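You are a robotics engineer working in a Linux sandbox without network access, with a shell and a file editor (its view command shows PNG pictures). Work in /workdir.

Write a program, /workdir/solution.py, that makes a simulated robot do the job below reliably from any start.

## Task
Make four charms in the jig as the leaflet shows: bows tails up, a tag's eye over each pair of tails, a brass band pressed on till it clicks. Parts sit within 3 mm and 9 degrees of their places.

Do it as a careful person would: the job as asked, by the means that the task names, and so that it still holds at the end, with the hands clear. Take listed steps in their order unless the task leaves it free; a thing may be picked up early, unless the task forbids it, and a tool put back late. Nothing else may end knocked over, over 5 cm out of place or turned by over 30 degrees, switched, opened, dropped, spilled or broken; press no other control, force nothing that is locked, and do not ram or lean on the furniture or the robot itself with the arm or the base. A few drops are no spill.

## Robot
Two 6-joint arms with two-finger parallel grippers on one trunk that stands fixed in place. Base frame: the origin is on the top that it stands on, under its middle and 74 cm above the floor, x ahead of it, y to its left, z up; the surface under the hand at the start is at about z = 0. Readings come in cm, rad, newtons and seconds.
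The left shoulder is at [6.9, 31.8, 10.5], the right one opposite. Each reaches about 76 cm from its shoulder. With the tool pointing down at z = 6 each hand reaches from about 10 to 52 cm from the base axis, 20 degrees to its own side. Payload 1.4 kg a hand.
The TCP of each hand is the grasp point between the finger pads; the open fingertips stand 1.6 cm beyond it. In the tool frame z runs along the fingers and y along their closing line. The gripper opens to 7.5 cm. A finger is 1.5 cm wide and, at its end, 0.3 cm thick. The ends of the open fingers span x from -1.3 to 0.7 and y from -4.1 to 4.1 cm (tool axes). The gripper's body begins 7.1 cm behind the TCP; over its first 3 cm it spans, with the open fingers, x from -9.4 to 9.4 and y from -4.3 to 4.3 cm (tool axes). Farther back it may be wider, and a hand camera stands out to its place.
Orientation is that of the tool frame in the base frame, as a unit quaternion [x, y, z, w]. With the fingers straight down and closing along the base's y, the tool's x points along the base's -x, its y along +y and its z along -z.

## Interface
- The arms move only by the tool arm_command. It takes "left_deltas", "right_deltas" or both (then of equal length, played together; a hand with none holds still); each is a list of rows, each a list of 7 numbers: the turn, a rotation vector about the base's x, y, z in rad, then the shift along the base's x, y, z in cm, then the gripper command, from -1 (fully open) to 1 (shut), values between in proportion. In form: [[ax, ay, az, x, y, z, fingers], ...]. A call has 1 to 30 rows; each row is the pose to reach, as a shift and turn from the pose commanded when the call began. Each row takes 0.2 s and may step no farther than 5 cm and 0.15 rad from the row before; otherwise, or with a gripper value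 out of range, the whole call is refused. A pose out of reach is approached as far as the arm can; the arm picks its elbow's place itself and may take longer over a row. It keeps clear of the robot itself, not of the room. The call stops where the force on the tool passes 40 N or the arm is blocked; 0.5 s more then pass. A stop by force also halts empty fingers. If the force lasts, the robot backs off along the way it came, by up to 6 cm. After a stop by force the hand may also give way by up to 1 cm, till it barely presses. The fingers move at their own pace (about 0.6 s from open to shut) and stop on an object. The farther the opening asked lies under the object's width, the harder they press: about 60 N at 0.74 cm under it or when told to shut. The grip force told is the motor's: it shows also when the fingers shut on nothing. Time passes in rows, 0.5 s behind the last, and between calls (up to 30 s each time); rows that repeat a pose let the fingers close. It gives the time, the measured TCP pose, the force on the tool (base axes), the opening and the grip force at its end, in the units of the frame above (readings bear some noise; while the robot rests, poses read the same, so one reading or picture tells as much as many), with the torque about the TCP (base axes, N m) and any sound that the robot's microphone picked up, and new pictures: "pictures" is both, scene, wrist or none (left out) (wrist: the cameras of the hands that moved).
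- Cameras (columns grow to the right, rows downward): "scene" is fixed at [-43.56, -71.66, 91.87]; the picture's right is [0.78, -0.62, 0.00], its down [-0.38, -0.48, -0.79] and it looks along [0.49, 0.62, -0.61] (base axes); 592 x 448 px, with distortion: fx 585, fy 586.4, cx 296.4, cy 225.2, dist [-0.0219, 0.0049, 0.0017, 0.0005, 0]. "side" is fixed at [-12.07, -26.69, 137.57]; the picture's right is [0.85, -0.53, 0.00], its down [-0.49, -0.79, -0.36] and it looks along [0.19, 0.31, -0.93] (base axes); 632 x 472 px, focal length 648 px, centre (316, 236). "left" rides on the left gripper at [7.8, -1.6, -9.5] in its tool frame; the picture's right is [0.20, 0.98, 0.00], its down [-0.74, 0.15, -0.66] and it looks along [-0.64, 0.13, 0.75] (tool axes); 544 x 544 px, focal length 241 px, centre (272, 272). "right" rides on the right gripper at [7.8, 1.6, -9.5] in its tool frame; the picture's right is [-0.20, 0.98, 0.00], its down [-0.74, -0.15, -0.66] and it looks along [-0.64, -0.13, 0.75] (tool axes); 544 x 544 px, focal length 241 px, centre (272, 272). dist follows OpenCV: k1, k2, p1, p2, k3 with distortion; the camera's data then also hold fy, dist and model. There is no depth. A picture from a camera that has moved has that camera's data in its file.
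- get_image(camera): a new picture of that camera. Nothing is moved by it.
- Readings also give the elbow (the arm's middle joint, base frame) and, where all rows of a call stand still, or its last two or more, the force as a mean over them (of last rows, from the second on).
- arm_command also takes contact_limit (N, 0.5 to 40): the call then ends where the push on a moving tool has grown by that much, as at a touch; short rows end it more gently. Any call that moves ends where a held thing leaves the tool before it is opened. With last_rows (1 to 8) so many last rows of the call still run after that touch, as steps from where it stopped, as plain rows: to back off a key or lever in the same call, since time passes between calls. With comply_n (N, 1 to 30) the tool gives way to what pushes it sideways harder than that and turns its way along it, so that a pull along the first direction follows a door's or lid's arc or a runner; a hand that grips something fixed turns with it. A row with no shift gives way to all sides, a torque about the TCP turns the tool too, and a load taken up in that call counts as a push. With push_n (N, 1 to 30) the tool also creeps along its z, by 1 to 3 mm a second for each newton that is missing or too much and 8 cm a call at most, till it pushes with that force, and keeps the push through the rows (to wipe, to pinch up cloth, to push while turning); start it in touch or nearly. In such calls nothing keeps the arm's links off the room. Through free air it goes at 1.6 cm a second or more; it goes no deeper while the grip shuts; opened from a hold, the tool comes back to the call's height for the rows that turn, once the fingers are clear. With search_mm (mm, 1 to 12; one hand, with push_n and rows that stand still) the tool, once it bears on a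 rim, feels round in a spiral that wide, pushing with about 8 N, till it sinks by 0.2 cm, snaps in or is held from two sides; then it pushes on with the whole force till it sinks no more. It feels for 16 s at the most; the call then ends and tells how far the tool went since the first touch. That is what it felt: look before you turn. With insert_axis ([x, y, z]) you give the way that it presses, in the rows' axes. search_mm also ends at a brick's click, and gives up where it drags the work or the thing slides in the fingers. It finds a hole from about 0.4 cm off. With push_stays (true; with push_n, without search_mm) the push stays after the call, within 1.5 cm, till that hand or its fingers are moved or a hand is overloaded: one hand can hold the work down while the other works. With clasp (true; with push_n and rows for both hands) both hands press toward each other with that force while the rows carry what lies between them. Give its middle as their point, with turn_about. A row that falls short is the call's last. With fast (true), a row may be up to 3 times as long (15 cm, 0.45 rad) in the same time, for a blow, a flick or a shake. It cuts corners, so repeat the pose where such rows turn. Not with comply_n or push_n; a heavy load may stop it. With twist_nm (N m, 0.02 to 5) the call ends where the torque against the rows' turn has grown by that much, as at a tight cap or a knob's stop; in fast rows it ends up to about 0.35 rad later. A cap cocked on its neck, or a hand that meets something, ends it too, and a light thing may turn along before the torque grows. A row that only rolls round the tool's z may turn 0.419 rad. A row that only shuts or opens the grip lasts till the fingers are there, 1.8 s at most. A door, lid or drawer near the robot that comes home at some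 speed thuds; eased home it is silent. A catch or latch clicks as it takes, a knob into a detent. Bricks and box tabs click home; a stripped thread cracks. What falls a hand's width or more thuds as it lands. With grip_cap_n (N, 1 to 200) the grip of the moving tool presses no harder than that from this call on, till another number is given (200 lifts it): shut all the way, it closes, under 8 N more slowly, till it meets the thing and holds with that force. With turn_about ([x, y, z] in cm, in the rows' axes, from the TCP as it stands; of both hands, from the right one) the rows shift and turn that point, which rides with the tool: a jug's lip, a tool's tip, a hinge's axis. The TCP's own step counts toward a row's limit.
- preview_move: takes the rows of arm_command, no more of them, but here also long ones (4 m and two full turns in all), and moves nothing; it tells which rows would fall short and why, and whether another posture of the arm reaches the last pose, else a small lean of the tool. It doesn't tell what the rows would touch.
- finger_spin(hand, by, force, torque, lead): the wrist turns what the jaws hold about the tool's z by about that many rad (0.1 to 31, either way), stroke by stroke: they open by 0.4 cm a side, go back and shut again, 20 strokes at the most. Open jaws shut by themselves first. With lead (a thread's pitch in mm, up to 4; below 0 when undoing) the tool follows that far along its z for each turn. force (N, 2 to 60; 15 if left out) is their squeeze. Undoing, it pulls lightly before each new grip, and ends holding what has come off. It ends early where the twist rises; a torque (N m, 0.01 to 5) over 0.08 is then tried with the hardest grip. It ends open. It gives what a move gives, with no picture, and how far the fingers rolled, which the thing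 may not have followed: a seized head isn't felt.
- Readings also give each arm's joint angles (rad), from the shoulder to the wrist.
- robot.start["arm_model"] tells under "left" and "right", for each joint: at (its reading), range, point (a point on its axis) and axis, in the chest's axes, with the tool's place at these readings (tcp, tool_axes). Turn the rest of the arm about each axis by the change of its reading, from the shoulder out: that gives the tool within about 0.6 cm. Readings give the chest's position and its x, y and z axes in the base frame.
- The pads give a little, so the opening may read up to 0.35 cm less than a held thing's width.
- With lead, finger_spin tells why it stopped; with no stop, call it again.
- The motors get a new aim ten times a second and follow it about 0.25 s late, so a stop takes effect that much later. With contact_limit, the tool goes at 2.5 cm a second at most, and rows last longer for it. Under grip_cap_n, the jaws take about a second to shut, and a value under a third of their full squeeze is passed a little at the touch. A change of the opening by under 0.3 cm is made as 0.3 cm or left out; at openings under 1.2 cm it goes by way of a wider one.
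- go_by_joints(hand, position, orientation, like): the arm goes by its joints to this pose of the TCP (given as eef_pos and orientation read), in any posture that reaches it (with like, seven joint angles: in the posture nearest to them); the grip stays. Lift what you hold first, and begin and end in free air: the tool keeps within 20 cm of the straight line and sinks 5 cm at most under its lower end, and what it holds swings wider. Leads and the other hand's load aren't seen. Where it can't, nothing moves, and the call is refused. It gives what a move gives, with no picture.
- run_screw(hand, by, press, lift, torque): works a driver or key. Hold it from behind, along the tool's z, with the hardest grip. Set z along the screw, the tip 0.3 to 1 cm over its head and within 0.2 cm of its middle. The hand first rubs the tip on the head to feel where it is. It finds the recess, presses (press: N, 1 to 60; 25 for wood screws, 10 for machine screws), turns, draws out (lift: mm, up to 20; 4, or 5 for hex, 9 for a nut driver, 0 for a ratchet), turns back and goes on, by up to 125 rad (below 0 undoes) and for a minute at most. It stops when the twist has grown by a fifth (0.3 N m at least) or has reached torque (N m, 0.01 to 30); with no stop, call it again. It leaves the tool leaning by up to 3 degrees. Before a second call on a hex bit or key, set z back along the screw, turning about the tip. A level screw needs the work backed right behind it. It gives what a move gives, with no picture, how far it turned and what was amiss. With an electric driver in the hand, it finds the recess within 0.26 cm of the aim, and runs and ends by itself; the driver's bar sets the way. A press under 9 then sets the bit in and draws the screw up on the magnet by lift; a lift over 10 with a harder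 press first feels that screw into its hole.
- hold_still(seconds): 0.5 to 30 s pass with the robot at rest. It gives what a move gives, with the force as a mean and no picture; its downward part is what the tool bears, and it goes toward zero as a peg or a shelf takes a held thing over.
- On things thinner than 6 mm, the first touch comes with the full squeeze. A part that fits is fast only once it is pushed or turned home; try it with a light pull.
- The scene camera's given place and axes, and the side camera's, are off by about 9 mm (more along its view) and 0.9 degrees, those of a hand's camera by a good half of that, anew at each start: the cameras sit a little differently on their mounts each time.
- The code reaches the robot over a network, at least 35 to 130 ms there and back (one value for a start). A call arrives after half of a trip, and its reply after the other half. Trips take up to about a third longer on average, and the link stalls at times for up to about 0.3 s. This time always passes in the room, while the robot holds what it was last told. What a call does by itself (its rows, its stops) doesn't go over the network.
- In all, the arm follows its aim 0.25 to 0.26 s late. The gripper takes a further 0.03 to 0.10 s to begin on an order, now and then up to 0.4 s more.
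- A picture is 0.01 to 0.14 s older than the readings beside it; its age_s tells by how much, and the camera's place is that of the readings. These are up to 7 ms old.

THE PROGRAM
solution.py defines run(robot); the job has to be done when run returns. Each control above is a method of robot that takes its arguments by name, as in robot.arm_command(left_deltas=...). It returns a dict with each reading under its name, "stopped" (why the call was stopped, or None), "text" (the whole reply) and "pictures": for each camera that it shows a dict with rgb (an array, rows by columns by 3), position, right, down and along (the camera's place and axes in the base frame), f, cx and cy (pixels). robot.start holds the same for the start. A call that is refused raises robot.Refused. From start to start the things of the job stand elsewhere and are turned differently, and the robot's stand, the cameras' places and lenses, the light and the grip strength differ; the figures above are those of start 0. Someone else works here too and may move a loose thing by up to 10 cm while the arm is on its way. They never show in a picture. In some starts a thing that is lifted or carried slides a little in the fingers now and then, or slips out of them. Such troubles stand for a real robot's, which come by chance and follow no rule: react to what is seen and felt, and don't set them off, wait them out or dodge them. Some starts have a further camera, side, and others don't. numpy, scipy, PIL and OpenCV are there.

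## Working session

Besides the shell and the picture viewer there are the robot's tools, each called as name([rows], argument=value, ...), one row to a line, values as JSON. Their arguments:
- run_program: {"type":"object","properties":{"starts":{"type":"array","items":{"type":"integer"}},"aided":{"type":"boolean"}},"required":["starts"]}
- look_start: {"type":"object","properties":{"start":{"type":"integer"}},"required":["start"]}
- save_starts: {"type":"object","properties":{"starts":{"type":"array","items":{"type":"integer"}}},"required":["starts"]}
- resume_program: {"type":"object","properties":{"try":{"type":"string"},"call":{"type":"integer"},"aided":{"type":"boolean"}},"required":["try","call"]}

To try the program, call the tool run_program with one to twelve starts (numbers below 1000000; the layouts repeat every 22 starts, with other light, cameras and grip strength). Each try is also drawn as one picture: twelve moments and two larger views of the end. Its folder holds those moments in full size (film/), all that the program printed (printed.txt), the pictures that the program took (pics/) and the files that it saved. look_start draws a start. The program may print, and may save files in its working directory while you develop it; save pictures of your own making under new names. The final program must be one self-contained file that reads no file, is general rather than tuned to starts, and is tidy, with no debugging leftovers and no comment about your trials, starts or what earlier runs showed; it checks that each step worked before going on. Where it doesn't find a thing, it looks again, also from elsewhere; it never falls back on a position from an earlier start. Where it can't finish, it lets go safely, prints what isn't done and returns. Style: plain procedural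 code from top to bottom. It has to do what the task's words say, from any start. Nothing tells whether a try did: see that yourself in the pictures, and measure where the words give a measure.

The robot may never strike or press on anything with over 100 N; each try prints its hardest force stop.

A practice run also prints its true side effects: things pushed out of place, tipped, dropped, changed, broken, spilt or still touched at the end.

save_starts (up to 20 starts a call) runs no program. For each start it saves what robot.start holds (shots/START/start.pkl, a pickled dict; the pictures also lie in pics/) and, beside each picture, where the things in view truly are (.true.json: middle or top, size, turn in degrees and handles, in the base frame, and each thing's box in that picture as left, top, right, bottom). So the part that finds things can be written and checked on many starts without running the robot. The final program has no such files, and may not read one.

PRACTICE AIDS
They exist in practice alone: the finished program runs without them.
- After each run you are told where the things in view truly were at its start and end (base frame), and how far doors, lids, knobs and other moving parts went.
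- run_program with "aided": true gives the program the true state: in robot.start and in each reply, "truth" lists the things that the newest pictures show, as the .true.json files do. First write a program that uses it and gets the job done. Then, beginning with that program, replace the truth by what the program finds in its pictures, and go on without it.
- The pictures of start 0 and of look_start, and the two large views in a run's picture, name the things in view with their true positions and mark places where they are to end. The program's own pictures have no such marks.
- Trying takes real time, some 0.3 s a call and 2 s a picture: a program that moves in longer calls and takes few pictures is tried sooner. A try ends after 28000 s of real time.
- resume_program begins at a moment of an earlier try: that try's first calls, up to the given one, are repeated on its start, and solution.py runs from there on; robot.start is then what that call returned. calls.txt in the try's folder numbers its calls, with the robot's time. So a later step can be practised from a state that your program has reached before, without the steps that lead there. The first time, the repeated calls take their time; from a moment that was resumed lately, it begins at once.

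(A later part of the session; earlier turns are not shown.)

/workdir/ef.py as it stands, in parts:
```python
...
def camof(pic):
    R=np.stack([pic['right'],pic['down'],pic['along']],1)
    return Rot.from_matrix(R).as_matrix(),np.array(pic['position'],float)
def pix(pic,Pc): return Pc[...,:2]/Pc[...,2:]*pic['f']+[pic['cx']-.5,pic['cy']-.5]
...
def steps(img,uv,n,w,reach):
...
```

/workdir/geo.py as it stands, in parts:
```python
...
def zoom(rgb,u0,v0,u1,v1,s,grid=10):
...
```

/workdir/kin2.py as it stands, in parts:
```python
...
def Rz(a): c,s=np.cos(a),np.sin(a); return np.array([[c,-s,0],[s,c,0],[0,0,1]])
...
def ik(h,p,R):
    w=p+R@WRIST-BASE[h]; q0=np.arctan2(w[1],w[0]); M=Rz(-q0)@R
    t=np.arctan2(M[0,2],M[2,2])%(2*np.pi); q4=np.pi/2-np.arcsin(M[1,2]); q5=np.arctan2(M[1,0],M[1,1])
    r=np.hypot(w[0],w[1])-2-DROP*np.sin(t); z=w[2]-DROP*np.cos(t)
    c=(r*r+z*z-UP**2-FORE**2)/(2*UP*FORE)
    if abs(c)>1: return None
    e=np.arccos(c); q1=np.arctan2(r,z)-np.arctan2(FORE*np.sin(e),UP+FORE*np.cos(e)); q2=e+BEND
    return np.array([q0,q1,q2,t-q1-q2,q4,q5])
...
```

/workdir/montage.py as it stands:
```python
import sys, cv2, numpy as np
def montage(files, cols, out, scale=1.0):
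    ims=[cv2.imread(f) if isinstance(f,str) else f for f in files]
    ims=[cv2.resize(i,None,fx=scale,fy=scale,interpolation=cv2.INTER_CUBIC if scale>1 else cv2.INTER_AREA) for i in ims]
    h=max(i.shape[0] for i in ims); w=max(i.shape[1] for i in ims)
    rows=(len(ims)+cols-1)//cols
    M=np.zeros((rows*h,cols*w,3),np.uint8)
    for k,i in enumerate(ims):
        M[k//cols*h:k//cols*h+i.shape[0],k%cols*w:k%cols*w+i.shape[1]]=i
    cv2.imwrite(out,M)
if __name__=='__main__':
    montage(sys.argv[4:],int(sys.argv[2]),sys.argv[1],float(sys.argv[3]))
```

View /workdir/v/a.png

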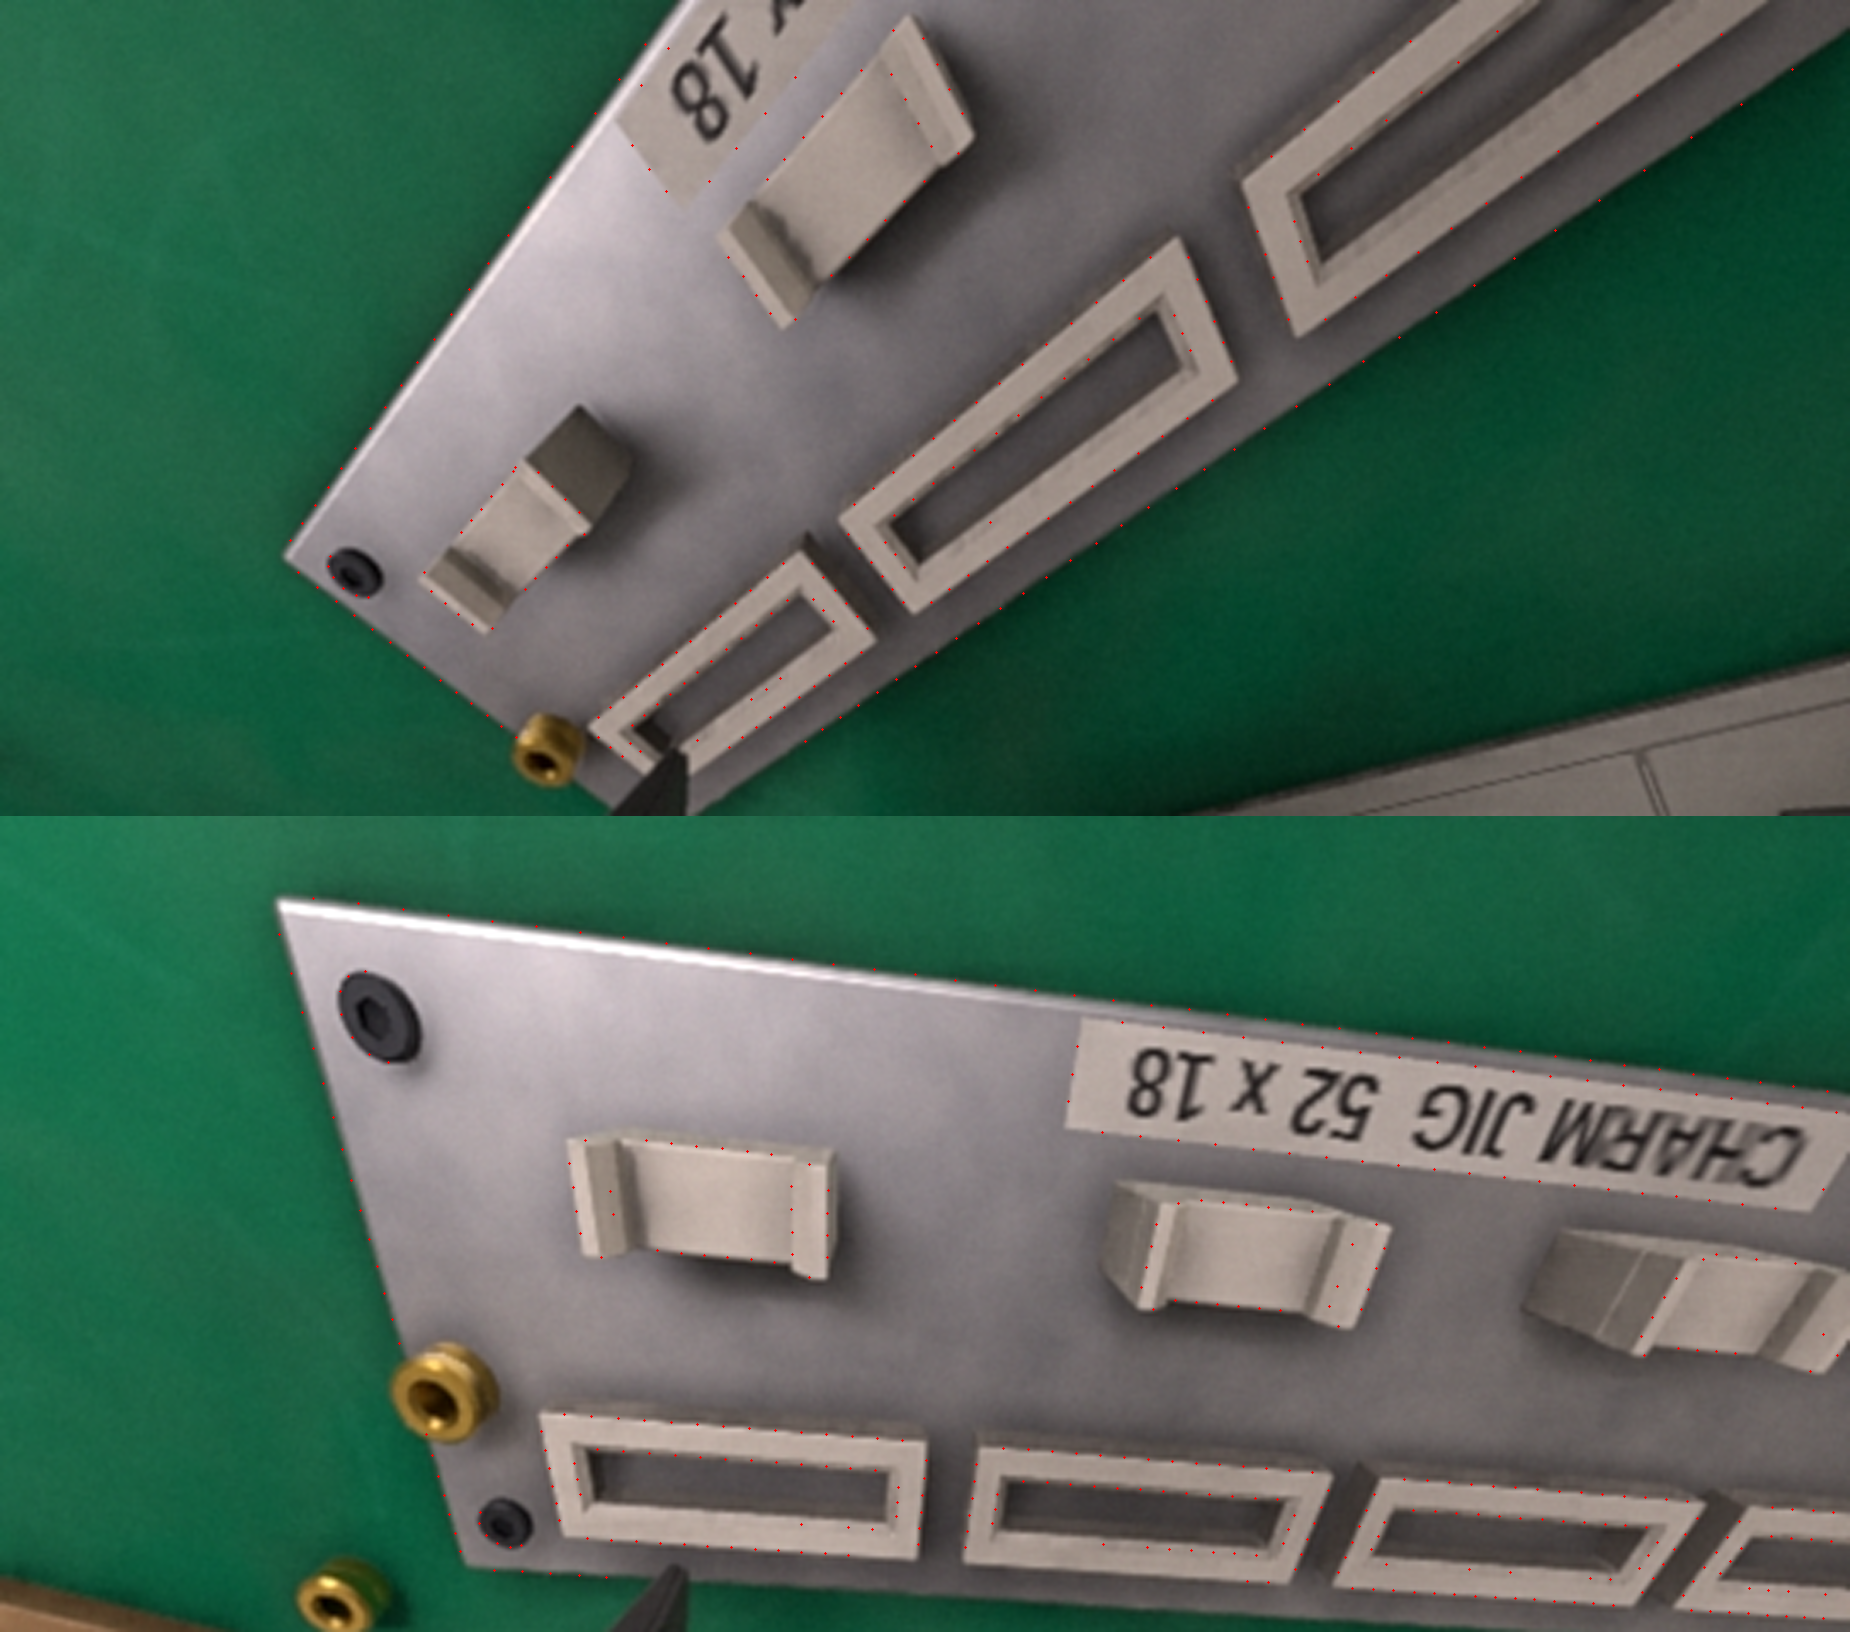

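```bash
cd /workdir; cat > ba2.py <<'E'
import pickle,sys
from ef import *
from geo import zoom
from scipy.optimize import least_squares
np.set_printoptions(precision=3,suppress=True,linewidth=170)
def mount(r,h,pic=None):
    pic=pic or r['pictures'][h]
    R,c=camof(pic); Rt=Rot.from_quat(r[h+'_orientation']).as_matrix()
    return Rt.T@R,Rt.T@(c-r[h+'_eef_pos'])
ST=[pickle.load(open(f'shots/{s}/start.pkl','rb')) for s in range(40)]
NOM={}
for h in ('left','right'):
    m=[mount(r,h) for r in ST]; NOM[h]=(Rot.from_matrix([a for a,b in m]).mean().as_matrix(),np.mean([b for a,b in m],0))
    print(h,NOM[h][0].T,NOM[h][1],np.std([b for a,b in m],0))
L=dict(pickle.load(open('runs/006_start6/log.pkl','rb')))
obs={7.5:((0,0),{'B1':(314,118),'B2':(268,200),'B3':(122,358),'B4':(334,145),'B5':(355,400),'A1':(607,64),'A2':(672,135),'A3':(905,298),'A4':(601,100)}),
3.8:((920,0),{'B1':(1300,105),'B2':(1263,186),'B3':(1140,343),'B4':(1314,136),'A1':(1454,78),'A2':(1499,148),'A3':(1680,320)}),
1.09:((0,520),{'B1':(429,617),'B2':(397,692),'B3':(292,853),'B4':(437,645),'A1':(481,607),'A2':(517,677),'A3':(660,848)})}
pic=L['open0']['pictures']['right']; R,c=NOM['right']
for k in ('B1','B2','B3','B4','A1','A2','A3'):
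    f=lambda P:np.concatenate([pix(pic,(P+[0,g/2*(1 if k[0]=='A' else -1),0]-c)@R)-((np.array(d[k])-o)/2-.5+[40,200]) for g,(o,d) in obs.items()])
    r=least_squares(f,[0,0,0.]); print(k,r.x,r.fun.std())
E
python3 ba2.py
```

```text
left [[ 0.203  0.979 -0.   ]
 [-0.738  0.153 -0.657]
 [-0.643  0.134  0.754]] [ 7.757 -1.606 -9.526] [0.069 0.08  0.032]
right [[-0.203  0.979  0.   ]
 [-0.739 -0.153 -0.656]
 [-0.643 -0.133  0.754]] [ 7.746  1.576 -9.382] [0.105 0.093 0.047]
B1 [ 0.763 -0.251  0.886] 0.28636103113333
B2 [ 0.466 -0.915 -1.612] 1.2947025694143757
B3 [ 0.834 -2.207 -5.446] 1.0605294745302896
B4 [-0.769 -0.428  1.536] 0.6333223594296118
A1 [0.745 0.033 0.997] 0.2661392707827409
A2 [ 0.674  0.71  -1.791] 0.36756594694681727
A3 [ 0.788  2.464 -5.884] 1.1507610491429683
```

```bash
cd /workdir; cat > ba3.py <<'E'
import pickle,sys
from ef import *
from geo import zoom
from montage import montage
from scipy.optimize import least_squares
np.set_printoptions(precision=3,suppress=True,linewidth=170)
def mount(r,h,pic=None):
    pic=pic or r['pictures'][h]
    R,c=camof(pic); Rt=Rot.from_quat(r[h+'_orientation']).as_matrix()
    return Rt.T@R,Rt.T@(c-r[h+'_eef_pos'])
# per finger (y outward): near inner, near outer, kink, upper outer, far corner, far upper
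V0=np.array([[[.6,0,1.45],[.6,.25,1.45],[.6,.8,-1.4],[.7,2.3,-5.2],[-.6,0,1.55],[-3.5,0,-3.]]]*2)
V0=np.array(pickle.load(open('v/finger.pkl','rb'))) if len(sys.argv)>1 else V0
EDG=[(0,1,(0,0,1),2),(1,2,(0,1,0),12),(2,3,(0,1,0),14),(0,4,(0,-1,0),4),(4,5,(0,-1,0),14)]
def model(V,gap,h):
    P=[];T=[];O=[];K=[]
    for f,sg in enumerate((1,-1)):
        m=np.array([1,sg*(1 if h=='right' else -1),1.])
        for k,(a,b,o,n) in enumerate(EDG):
            if k>=3 and (gap/2<(1.6+.8 if f==0 else .4)): continue
            for t in (np.arange(n)+1.5)/(n+2):
                P.append((V[f,a]+(V[f,b]-V[f,a])*t+[0,gap/2,0])*m);T.append((V[f,b]-V[f,a])*m);O.append(o*m);K.append(k+5*f)
    return [np.array(a,float) for a in (P,T,O,K)]
def normals(pic,R,c,M):
    P,T,O,K=M; Pc=(P-c)@R; uv=pix(pic,Pc)
    t=pix(pic,Pc+.001*T@R)-uv; t/=np.linalg.norm(t,axis=1)[:,None]; n=t[:,::-1]*[1,-1]
    n*=np.sign(((pix(pic,Pc+.001*O@R)-uv)*n).sum(1))[:,None]
    return uv,n
def match(pic,R,c,M,reach):
    uv,n=normals(pic,R,c,M)
    off,st=steps(pic['rgb'].astype(np.float32),uv,n,np.zeros((len(uv),3)),reach); g=st>10
    return np.nonzero(g)[0],(uv+n*off[:,None])[g],n[g]
def coarse(pic,R,c,M):
    im=cv2.GaussianBlur(np.sqrt(pic['rgb'].astype(np.float32)),(0,0),1.5); gx=cv2.Sobel(im,-1,1,0); gy=cv2.Sobel(im,-1,0,1)
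    uv,n=normals(pic,R,c,M); a=np.arange(-1.5,1.51,.1); D=np.stack(np.meshgrid(a,a,a),-1).reshape(-1,3)
    sc=np.zeros(len(D))
    for P,nn in zip(M[0],n):
        u=np.clip(np.rint(pix(pic,(P-c-D)@R)),0,543).astype(int)
        sc+=np.minimum(np.linalg.norm(gx[u[:,1],u[:,0]]*nn[0]+gy[u[:,1],u[:,0]]*nn[1],axis=1),4)
    return c+D[sc.argmax()]
def fit(pic,R,c,M):
    R0,c0=R,c; x=np.r_[0,0,0,coarse(pic,R,c,M)-c]
    for reach in (6,3,2):
        i,uv,n=match(pic,Rot.from_rotvec(x[:3]).as_matrix()@R0,c0+x[3:],M,reach); P=M[0][i]
        f=lambda x:np.r_[((pix(pic,(P-c0-x[3:])@(Rot.from_rotvec(x[:3]).as_matrix()@R0))-uv)*n).sum(1),x[:3]*100,x[3:]*.5]
        r=least_squares(f,x,loss='cauchy',f_scale=reach/5); x=r.x
    return x,r.fun[:-6]
if __name__=='__main__':
    groups=[]
    for s in range(20):
        r=pickle.load(open(f'shots/{s}/start.pkl','rb'))
        for h in ('left','right'): groups.append((h,mount(r,h),[(r['pictures'][h],r[h+'_finger_gap'])]))
    L=dict(pickle.load(open('runs/006_start6/log.pkl','rb')))
    for h in ('left','right'): groups.append((h,mount(L['open0'],h),[(L['open%d'%k]['pictures'][h],L['open%d'%k][h+'_finger_gap']) for k in range(6)]))
    L=dict(pickle.load(open('runs/004_start9/log.pkl','rb')))
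    groups.append(('left',mount(L['jig5'],'left'),[(L[k]['pictures']['left'],L[k]['left_finger_gap']) for k in ('jig5','jig5c','bow7')]))
    V=V0; X=np.array([fit(v[0][0],*m,model(V,v[0][1],h))[0] for h,m,v in groups])
    def cam(m,x): return Rot.from_rotvec(x[:3]).as_matrix()@m[0],m[1]+x[3:]
    for reach in (5,3,2,2):
        ms=[[match(p,*cam(m,x),model(V,g,h),reach) for p,g in v] for (h,m,v),x in zip(groups,X)]
        n0=sum(len(a[0]) for b in ms for a in b)
        def f(z):
            W=z[:36].reshape(2,6,3); Y=z[36:].reshape(-1,6); o=[]; cache={}
            for (h,m,v),x,mm in zip(groups,Y,ms):
                R,c=cam(m,x)
                for (p,g),(i,uv,n) in zip(v,mm):
                    if (g,h) not in cache: cache[g,h]=model(W,g,h)[0]
                    o.append(((pix(p,(cache[g,h][i]-c)@R)-uv)*n).sum(1))
            return np.concatenate(o+[(Y*[30,30,30,.6,.6,.6]).ravel(),(W-V0).ravel()*.7,(W[0,[0,1,4]]-W[1,[0,1,4]]).ravel()*10])
        z=np.r_[V.ravel(),X.ravel()]
        sp=np.zeros((len(f(z)),len(z)),bool); sp[:,:36]=True; row=0
        for k,mm in enumerate(ms):
            n=sum(len(a[0]) for a in mm); sp[row:row+n,36+6*k:42+6*k]=True; row+=n
        sp[n0:n0+X.size,36:]=np.eye(X.size,dtype=bool)
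        from scipy.optimize._numdiff import approx_derivative, group_columns
        gc=group_columns(sp)
        for it in range(5):
            e=f(z); J=approx_derivative(f,z,method='2-point',sparsity=(sp,gc),abs_step=1e-6).toarray(); w=np.ones(len(e)); w[:n0]=1/(1+(e[:n0]/(reach/6))**2)
            z=z-np.linalg.solve(J.T@(J*w[:,None]),J.T@(e*w))
        V=z[:36].reshape(2,6,3); X=z[36:].reshape(-1,6); print(np.median(np.abs(f(z)[:n0])))
    print(V); print(np.degrees(X[:,:3]).std(0),X[:,3:].std(0),X[:,3:].mean(0),np.abs(X[:,3:]).max(0))
    Ks=np.concatenate([model(V,g,h)[3][a[0]] for (h,m,v),mm in zip(groups,ms) for (p,g),a in zip(v,mm)]); e=f(z)[:n0]
    print([round(np.median(np.abs(e[Ks==k])),2) for k in range(10)])
    print([round(np.median(np.abs(((pix(v[0][0],(model(V,v[0][1],h)[0][mm[0][0]]-cam(m,x)[1])@cam(m,x)[0])-mm[0][1])*mm[0][2]).sum(1))),2).item() for (h,m,v),x,mm in zip(groups,X,ms)])
    pickle.dump(V,open('v/finger.pkl','wb'))
    ims=[]
    for k in (0,4):
        h,m,v=groups[-2]; R,c=cam(m,X[-2]); p,g=v[k]; im=zoom((255*(p['rgb']/255.)**.6).astype(np.uint8),80,215,500,400,4.4,0)
        for u in pix(p,(model(V,g,h)[0]-c)@R): cv2.circle(im,tuple(((u+.5-[80,215])*4.4).astype(int)),2,(0,0,255),-1)
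        ims.append(im)
    cv2.imwrite('v/a.png',np.vstack(ims))
E
time python3 ba3.py
```

```text
0.13501390042311012
0.11048555005232466
0.09620619866870161
0.09506943226659215
[[[ 0.54   0.027  1.547]
  [ 0.615  0.276  1.556]
  [ 0.66   0.76  -1.265]
  [ 0.702  2.366 -5.161]
  [-0.675 -0.025  1.327]
  [-3.902  0.129 -2.667]]

 [[ 0.522  0.026  1.545]
  [ 0.601  0.286  1.553]
  [ 0.609  0.768 -1.171]
  [ 0.597  2.441 -5.167]
  [-0.608 -0.028  1.404]
  [-4.061  0.138 -2.484]]]
[0.428 0.389 0.369] [0.473 0.305 0.481] [ 0.038  0.112 -0.042] [1.165 0.676 1.06 ]
[np.float64(0.1), np.float64(0.08), np.float64(0.08), np.float64(0.1), np.float64(0.18), np.float64(0.08), np.float64(0.08), np.float64(0.08), np.float64(0.07), np.float64(0.17)]
[0.08, 0.09, 0.08, 0.07, 0.06, 0.08, 0.1, 0.08, 0.17, 0.07, 0.1, 0.07, 0.08, 0.07, 0.13, 0.08, 0.1, 0.07, 0.21, 0.11, 0.1, 0.16, 0.1, 0.08, 0.1, 0.07, 0.13, 0.11, 0.07, 0.08, 0.08, 0.08, 0.09, 0.12, 0.1, 0.07, 0.12, 0.09, 0.08, 0.07, 0.1, 0.11, 0.26]
real	0m20.919s
user	0m22.712s
sys	0m0.270s
```

View /workdir/v/a.png

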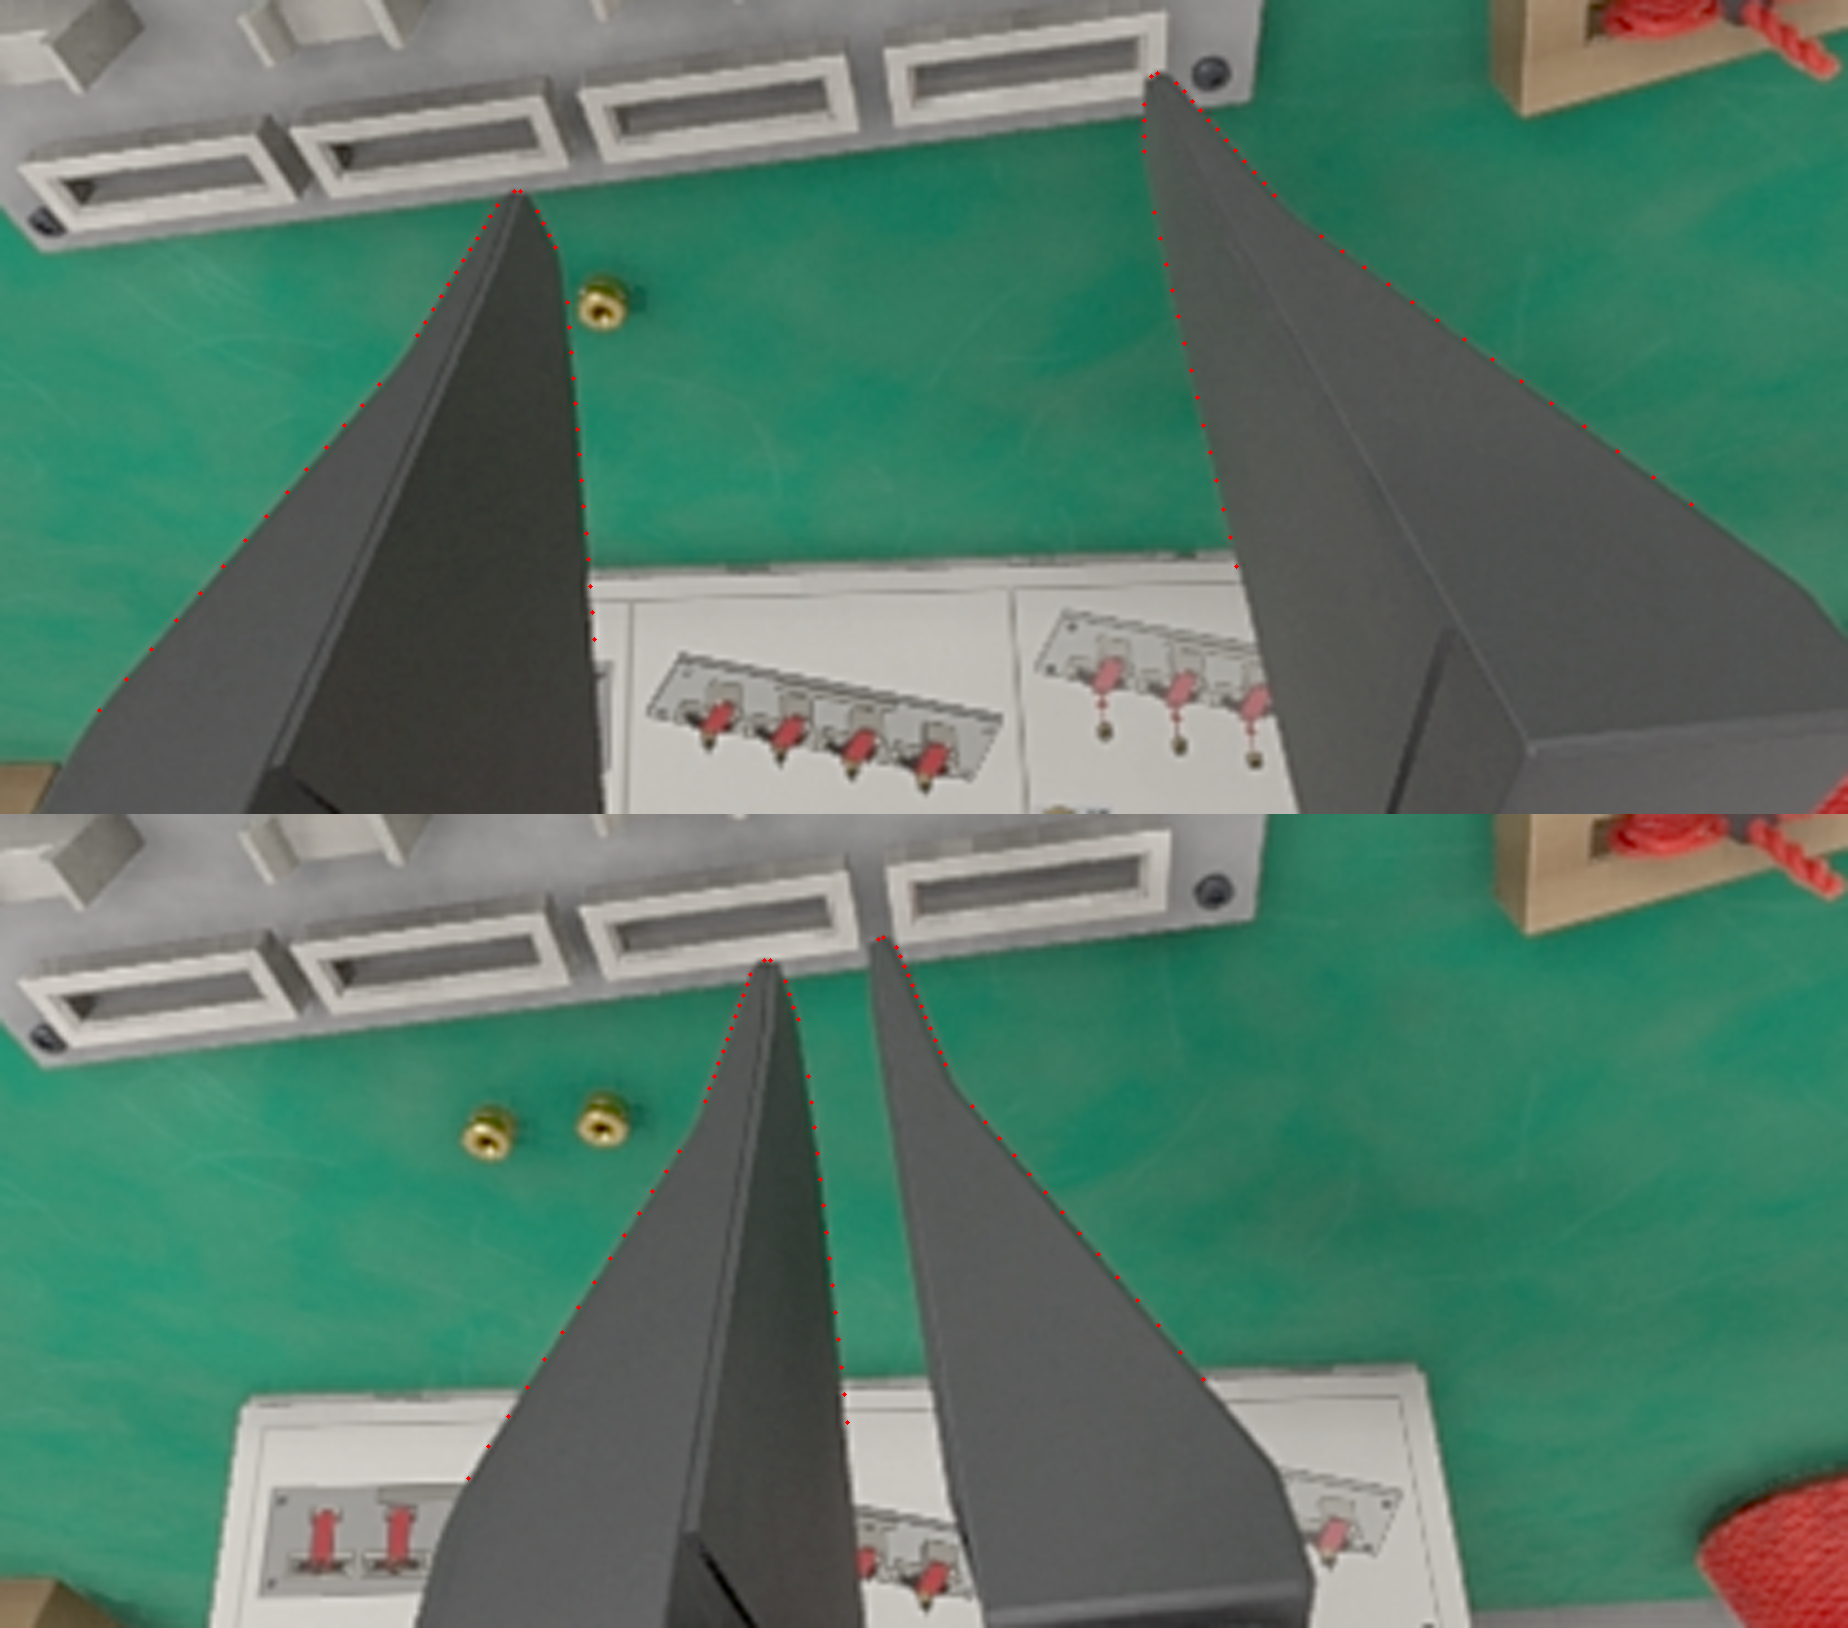

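```bash
cd /workdir
cat > km.py <<'E'
import pickle
from ef import *
import ba3
from scipy.optimize import least_squares
exec(open('kin2.py').read())
np.set_printoptions(precision=2,suppress=True,linewidth=170)
ba3.V0=pickle.load(open('v/finger.pkl','rb'))
L=dict(pickle.load(open('runs/005_start18/log.pkl','rb'))); V=pickle.load(open('v/V18.pkl','rb')); h='left'
xs=[]
for k in range(9):
    r=L['jig%d'%k]; m=ba3.mount(r,h); x,e=ba3.fit(r['pictures'][h],*m,ba3.model(ba3.V0,7.5,h)); 
    xs.append((Rot.from_rotvec(x[:3]).as_matrix()@m[0],m[1]+x[3:])); print(m[1],np.degrees(Rot.from_matrix(xs[-1][0]@xs[0][0].T).as_rotvec()),xs[-1][1],np.median(np.abs(e)))
Rm,cm=Rot.from_matrix([a for a,b in xs]).mean().as_matrix(),np.mean([b for a,b in xs],0)
D=[]
for k in range(9):
    r=L['jig%d'%k]; q=ik(h,np.array(r[h+'_eef_pos']),Rot.from_quat(r[h+'_orientation']).as_matrix())
    Rt=V[k][1]@Rm.T; D.append((q,V[k][2]-Rt@cm,Rt))
def f(x):
    o=[]
    for q,p,R in D:
        A=Rz(x[2]); o.append(ik(h,A@p+[x[0],x[1],0],A@R)-q-x[3:])
    return np.r_[np.concatenate(o)*1000,x[3]*1e4]
r=least_squares(f,[24,4,0,0,0,0,0,0,0]); print(r.x[:3],r.x[3:]*1000)
for (q,_,_),e in zip(D,r.fun[:-1].reshape(-1,6)): print(q,e)
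E
python3 km.py
```

```text
[ 7.7  -1.5  -9.53] [0. 0. 0.] [ 7.34 -1.42 -9.54] 0.14629197494863883
[ 7.73 -1.51 -9.53] [-0.09  0.08 -0.09] [ 7.33 -1.45 -9.57] 0.12097928291349583
[ 7.81 -1.48 -9.53] [-0.05  0.18 -0.04] [ 7.32 -1.43 -9.57] 0.08671735443542397
[ 7.68 -1.53 -9.53] [-0.11  0.21 -0.15] [ 7.3  -1.46 -9.57] 0.09113042575934188
[ 7.7  -1.49 -9.55] [0.05 0.02 0.04] [ 7.34 -1.41 -9.56] 0.144459607671844
[ 7.72 -1.5  -9.52] [0.03 0.04 0.03] [ 7.34 -1.41 -9.56] 0.09909329093581018
[ 7.76 -1.49 -9.52] [0.12 0.13 0.19] [ 7.34 -1.37 -9.57] 0.0877511515685891
[ 7.73 -1.49 -9.56] [-0.21  0.17 -0.27] [ 7.31 -1.5  -9.57] 0.10744034044094736
[ 7.91 -1.55 -9.5 ] [ 0.    0.08 -0.03] [ 7.34 -1.42 -9.56] 0.060946784933608604
[23.75  4.94  0.01] [  0.    -3.2   18.87  31.31  -8.32 -36.59]
[-0.81  0.39  1.22  1.53  1.57 -0.67] [ 2.95 -7.24  8.19 -6.47  1.16 -0.9 ]
[-0.81  0.37  1.53  1.24  1.57 -0.68] [-1.19 -0.15  0.1   1.15  0.54  1.34]
[-0.96  0.53  1.36  1.08  1.56 -0.08] [ 1.77  1.86 -1.46  4.36  0.12  1.46]
[-0.56  0.16  1.87  1.11  1.57 -0.91] [-0.06 -7.51  3.43 -3.61  1.87  3.22]
[-0.9   0.64  1.28  1.22  1.57 -0.76] [ 4.74 -2.64  4.96 -5.73 -1.5   0.74]
[-0.79  0.53  1.41  1.2   1.57 -0.65] [-0.5  -2.6   4.32 -4.6   1.72  1.57]
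[-0.85  0.1   1.87  0.75  1.43 -0.3 ] [-2.89 -4.16  1.73  3.39 -2.08  1.55]
[-0.82  0.42  1.5   1.36  1.68 -0.68] [ -5.65  22.09 -28.15  13.86  -0.47  -7.41]
[-1.11  0.27  1.66  1.22  1.57  0.64] [ 0.83  0.35  6.89 -2.35 -1.36 -1.58]
```

```bash
cd /workdir && ls -la && cat exp_head.py kin2.py exp_plan.py
```

```text
total 112
drwxr-xr-x  7 agent agent 4096 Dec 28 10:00 .
drwxr-xr-x 22 root  root  4096 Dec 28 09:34 ..
-rw-r--r--  1 agent agent 2833 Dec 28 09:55 ba0.py
-rw-r--r--  1 agent agent 4583 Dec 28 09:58 ba1.py
-rw-r--r--  1 agent agent 1386 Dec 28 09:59 ba2.py
-rw-r--r--  1 agent agent 5556 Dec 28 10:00 ba3.py
-rw-r--r--  1 agent agent 1036 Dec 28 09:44 e1.py
-rw-r--r--  1 agent agent 1569 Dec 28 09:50 e2.py
-rw-r--r--  1 agent agent 1235 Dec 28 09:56 e3.py
-rw-r--r--  1 agent agent 1698 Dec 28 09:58 ef.py
-rw-r--r--  1 agent agent 1696 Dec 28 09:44 exp_head.py
-rw-r--r--  1 agent agent 1184 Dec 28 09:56 exp_plan.py
-rw-r--r--  1 agent agent 1322 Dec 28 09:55 geo.py
-rw-r--r--  1 agent agent 1442 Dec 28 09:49 kin.py
-rw-r--r--  1 agent agent 1305 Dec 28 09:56 kin2.py
-rw-r--r--  1 agent agent 1174 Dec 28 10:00 km.py
-rw-r--r--  1 agent agent 1047 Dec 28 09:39 lay.py
-rw-r--r--  1 agent agent  628 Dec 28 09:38 montage.py
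drwxr-xr-x  2 agent agent 4096 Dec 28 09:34 pics
drwxr-xr-x  7 agent agent 4096 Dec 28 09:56 runs
drwxr-xr-x 42 agent agent 4096 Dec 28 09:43 shots
-rw-r--r--  1 agent agent 5420 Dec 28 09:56 solution.py
drwxr-xr-x  3 agent agent 4096 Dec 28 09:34 start0
drwxr-xr-x  2 agent agent 4096 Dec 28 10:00 v
import numpy as np, pickle, time, os
from scipy.spatial.transform import Rotation as Rot
LOG=[]
S={}
def Rdown(yaw, pitch=0.0):
    # pitch>0 : fingers lean outward (away from the camera side)
    return Rot.from_euler('z',yaw,degrees=True).as_matrix()@Rot.from_euler('y',-pitch,degrees=True).as_matrix()@np.diag([-1.,1,-1])
def note(r,tag=''):
    S['r']=r; LOG.append((tag,r)); return r
def pose(h):
    r=S['r']; return np.array(r[h+'_eef_pos']),Rot.from_quat(r[h+'_orientation']).as_matrix()
def show(h,tag=''):
    r=S['r']; p,R=pose(h)
    print(tag,'t',r['time'],'p',p,'rv',np.round(Rot.from_matrix(R@np.diag([-1.,1,-1])).as_euler('xyz',degrees=True),2),'F',r[h+'_contact_force'],'gap',r[h+'_finger_gap'],r[h+'_finger_force'],r['stopped'], [l for l in r['text'].split('\n') if not l.startswith(('left_','right_','chest','time','pictures'))])
def delta(h,dp,rv=(0,0,0),g=None,step=3.0,n=None,hold=0,tag='',**kw):
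    dp=np.array(dp,float); rv=np.array(rv,float)
    if g is None: g=S.get('g'+h,-1)
    S['g'+h]=g
    if n is None: n=int(max(1,np.ceil(np.linalg.norm(dp)/step),np.ceil(np.linalg.norm(rv)/0.12)))
    rows=[list(rv*k/n)+list(dp*k/n)+[g] for k in range(1,n+1)]
    rows+= [rows[-1]]*hold
    rows=[[float(v) for v in r] for r in rows]
    return note(S['robot'].arm_command(**{h+'_deltas':rows},**kw),tag)
def go(h,p,R=None,**kw):
    p0,R0=pose(h)
    rv=(0,0,0) if R is None else Rot.from_matrix(R@R0.T).as_rotvec()
    return delta(h,np.array(p)-p0,rv,**kw)
def snap(c,tag=''):
    r=S['robot'].get_image(camera=c); LOG.append((tag,r)); return r
def begin(robot):
    S['robot']=robot; note(robot.start,'start')
def end(name='log.pkl'):
    pickle.dump(LOG,open(name,'wb'))
BASE={'left':np.array([6.,30,10.5]),'right':np.array([6.,-30,10.5])}
UP,FORE,BEND,DROP=26.41,25.22,0.2402,7.4
WRIST=np.array([-4.4,0,-16.63])
LIM=np.array([[-2.58,2.58],[-1.536,2.059],[0.035,3.054],[-1.536,1.536],[0.035,3.107],[-2.059,2.059]])
def Ry(a): c,s=np.cos(a),np.sin(a); return np.array([[c,0,s],[0,1,0],[-s,0,c]])
def Rz(a): c,s=np.cos(a),np.sin(a); return np.array([[c,-s,0],[s,c,0],[0,0,1]])
def Rx(a): c,s=np.cos(a),np.sin(a); return np.array([[1,0,0],[0,c,-s],[0,s,c]])
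def fk(h,q):
    A=Rz(q[0]); z=np.array([0,0,1.])
    sh=BASE[h]+A@[2,0,0]
    el=sh+A@Ry(q[1])@z*UP
    j4=el+A@Ry(q[1]+q[2]-BEND)@z*FORE
    B=A@Ry(q[1]+q[2]+q[3]); w=j4+B@z*DROP
    R=B@Rx(q[4]-np.pi/2)@Rz(q[5])
    return w-R@WRIST,R
def ik(h,p,R):
    w=p+R@WRIST-BASE[h]; q0=np.arctan2(w[1],w[0]); M=Rz(-q0)@R
    t=np.arctan2(M[0,2],M[2,2])%(2*np.pi); q4=np.pi/2-np.arcsin(M[1,2]); q5=np.arctan2(M[1,0],M[1,1])
    r=np.hypot(w[0],w[1])-2-DROP*np.sin(t); z=w[2]-DROP*np.cos(t)
    c=(r*r+z*z-UP**2-FORE**2)/(2*UP*FORE)
    if abs(c)>1: return None
    e=np.arccos(c); q1=np.arctan2(r,z)-np.arctan2(FORE*np.sin(e),UP+FORE*np.cos(e)); q2=e+BEND
    return np.array([q0,q1,q2,t-q1-q2,q4,q5])
def canon(h,q):
    q=np.array(q,float)[[0,1,3,4,5,6]]
    if h=='left': q=q*[-1,1,1,1,-1,-1]+[0,0,0,0,np.pi,0]
    return q
CAM={'left':np.array([7.8,-1.6,-9.5]),'right':np.array([7.8,1.6,-9.5])}
def okq(q): return q is not None and (q>=LIM[:,0]).all() and (q<=LIM[:,1]).all()
def jgo(h,p,R,g=None,tag='',**kw):
    p0,R0=pose(h); q0=ik(h,p0,R0); q1=ik(h,np.array(p,float),R)
    if not okq(q1): print('unreachable',tag,p,q1); return None
    n=1
    while True:
        P=[fk(h,q0+(q1-q0)*k/n) for k in range(n+1)]
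        if all(np.linalg.norm(P[k+1][0]-P[k][0])<4.7 and Rot.from_matrix(P[k+1][1]@P[k][1].T).magnitude()<0.145 for k in range(n)): break
        n+=1
    if g is None: g=S.get('g'+h,-1)
    S['g'+h]=g
    rows=[[float(v) for v in list(Rot.from_matrix(Rk@R0.T).as_rotvec())+list(pk-p0)+[g]] for pk,Rk in P[1:]]
    return note(S['robot'].arm_command(**{h+'_deltas':rows},**kw),tag)
def view(h,T,d,az,pitch,off=12):
    R=Rdown(az,pitch); ray=R@np.array([-np.sin(np.radians(off)),0,np.cos(np.radians(off))])
    c=np.array(T)-d*ray
    return c-R@CAM[h],R
def shot(h,p,R,tag,**kw):
    if jgo(h,p,R,tag=tag,pictures='wrist',**kw) is None: return
    show(h,tag)
def close(h,T,d,az,pitch,tag,off=12):
    p,R=view(h,T,d,az,pitch,off)
    jgo(h,p+[0,0,4],R); shot(h,p,R,tag); jgo(h,p+[0,0,5],R)
```

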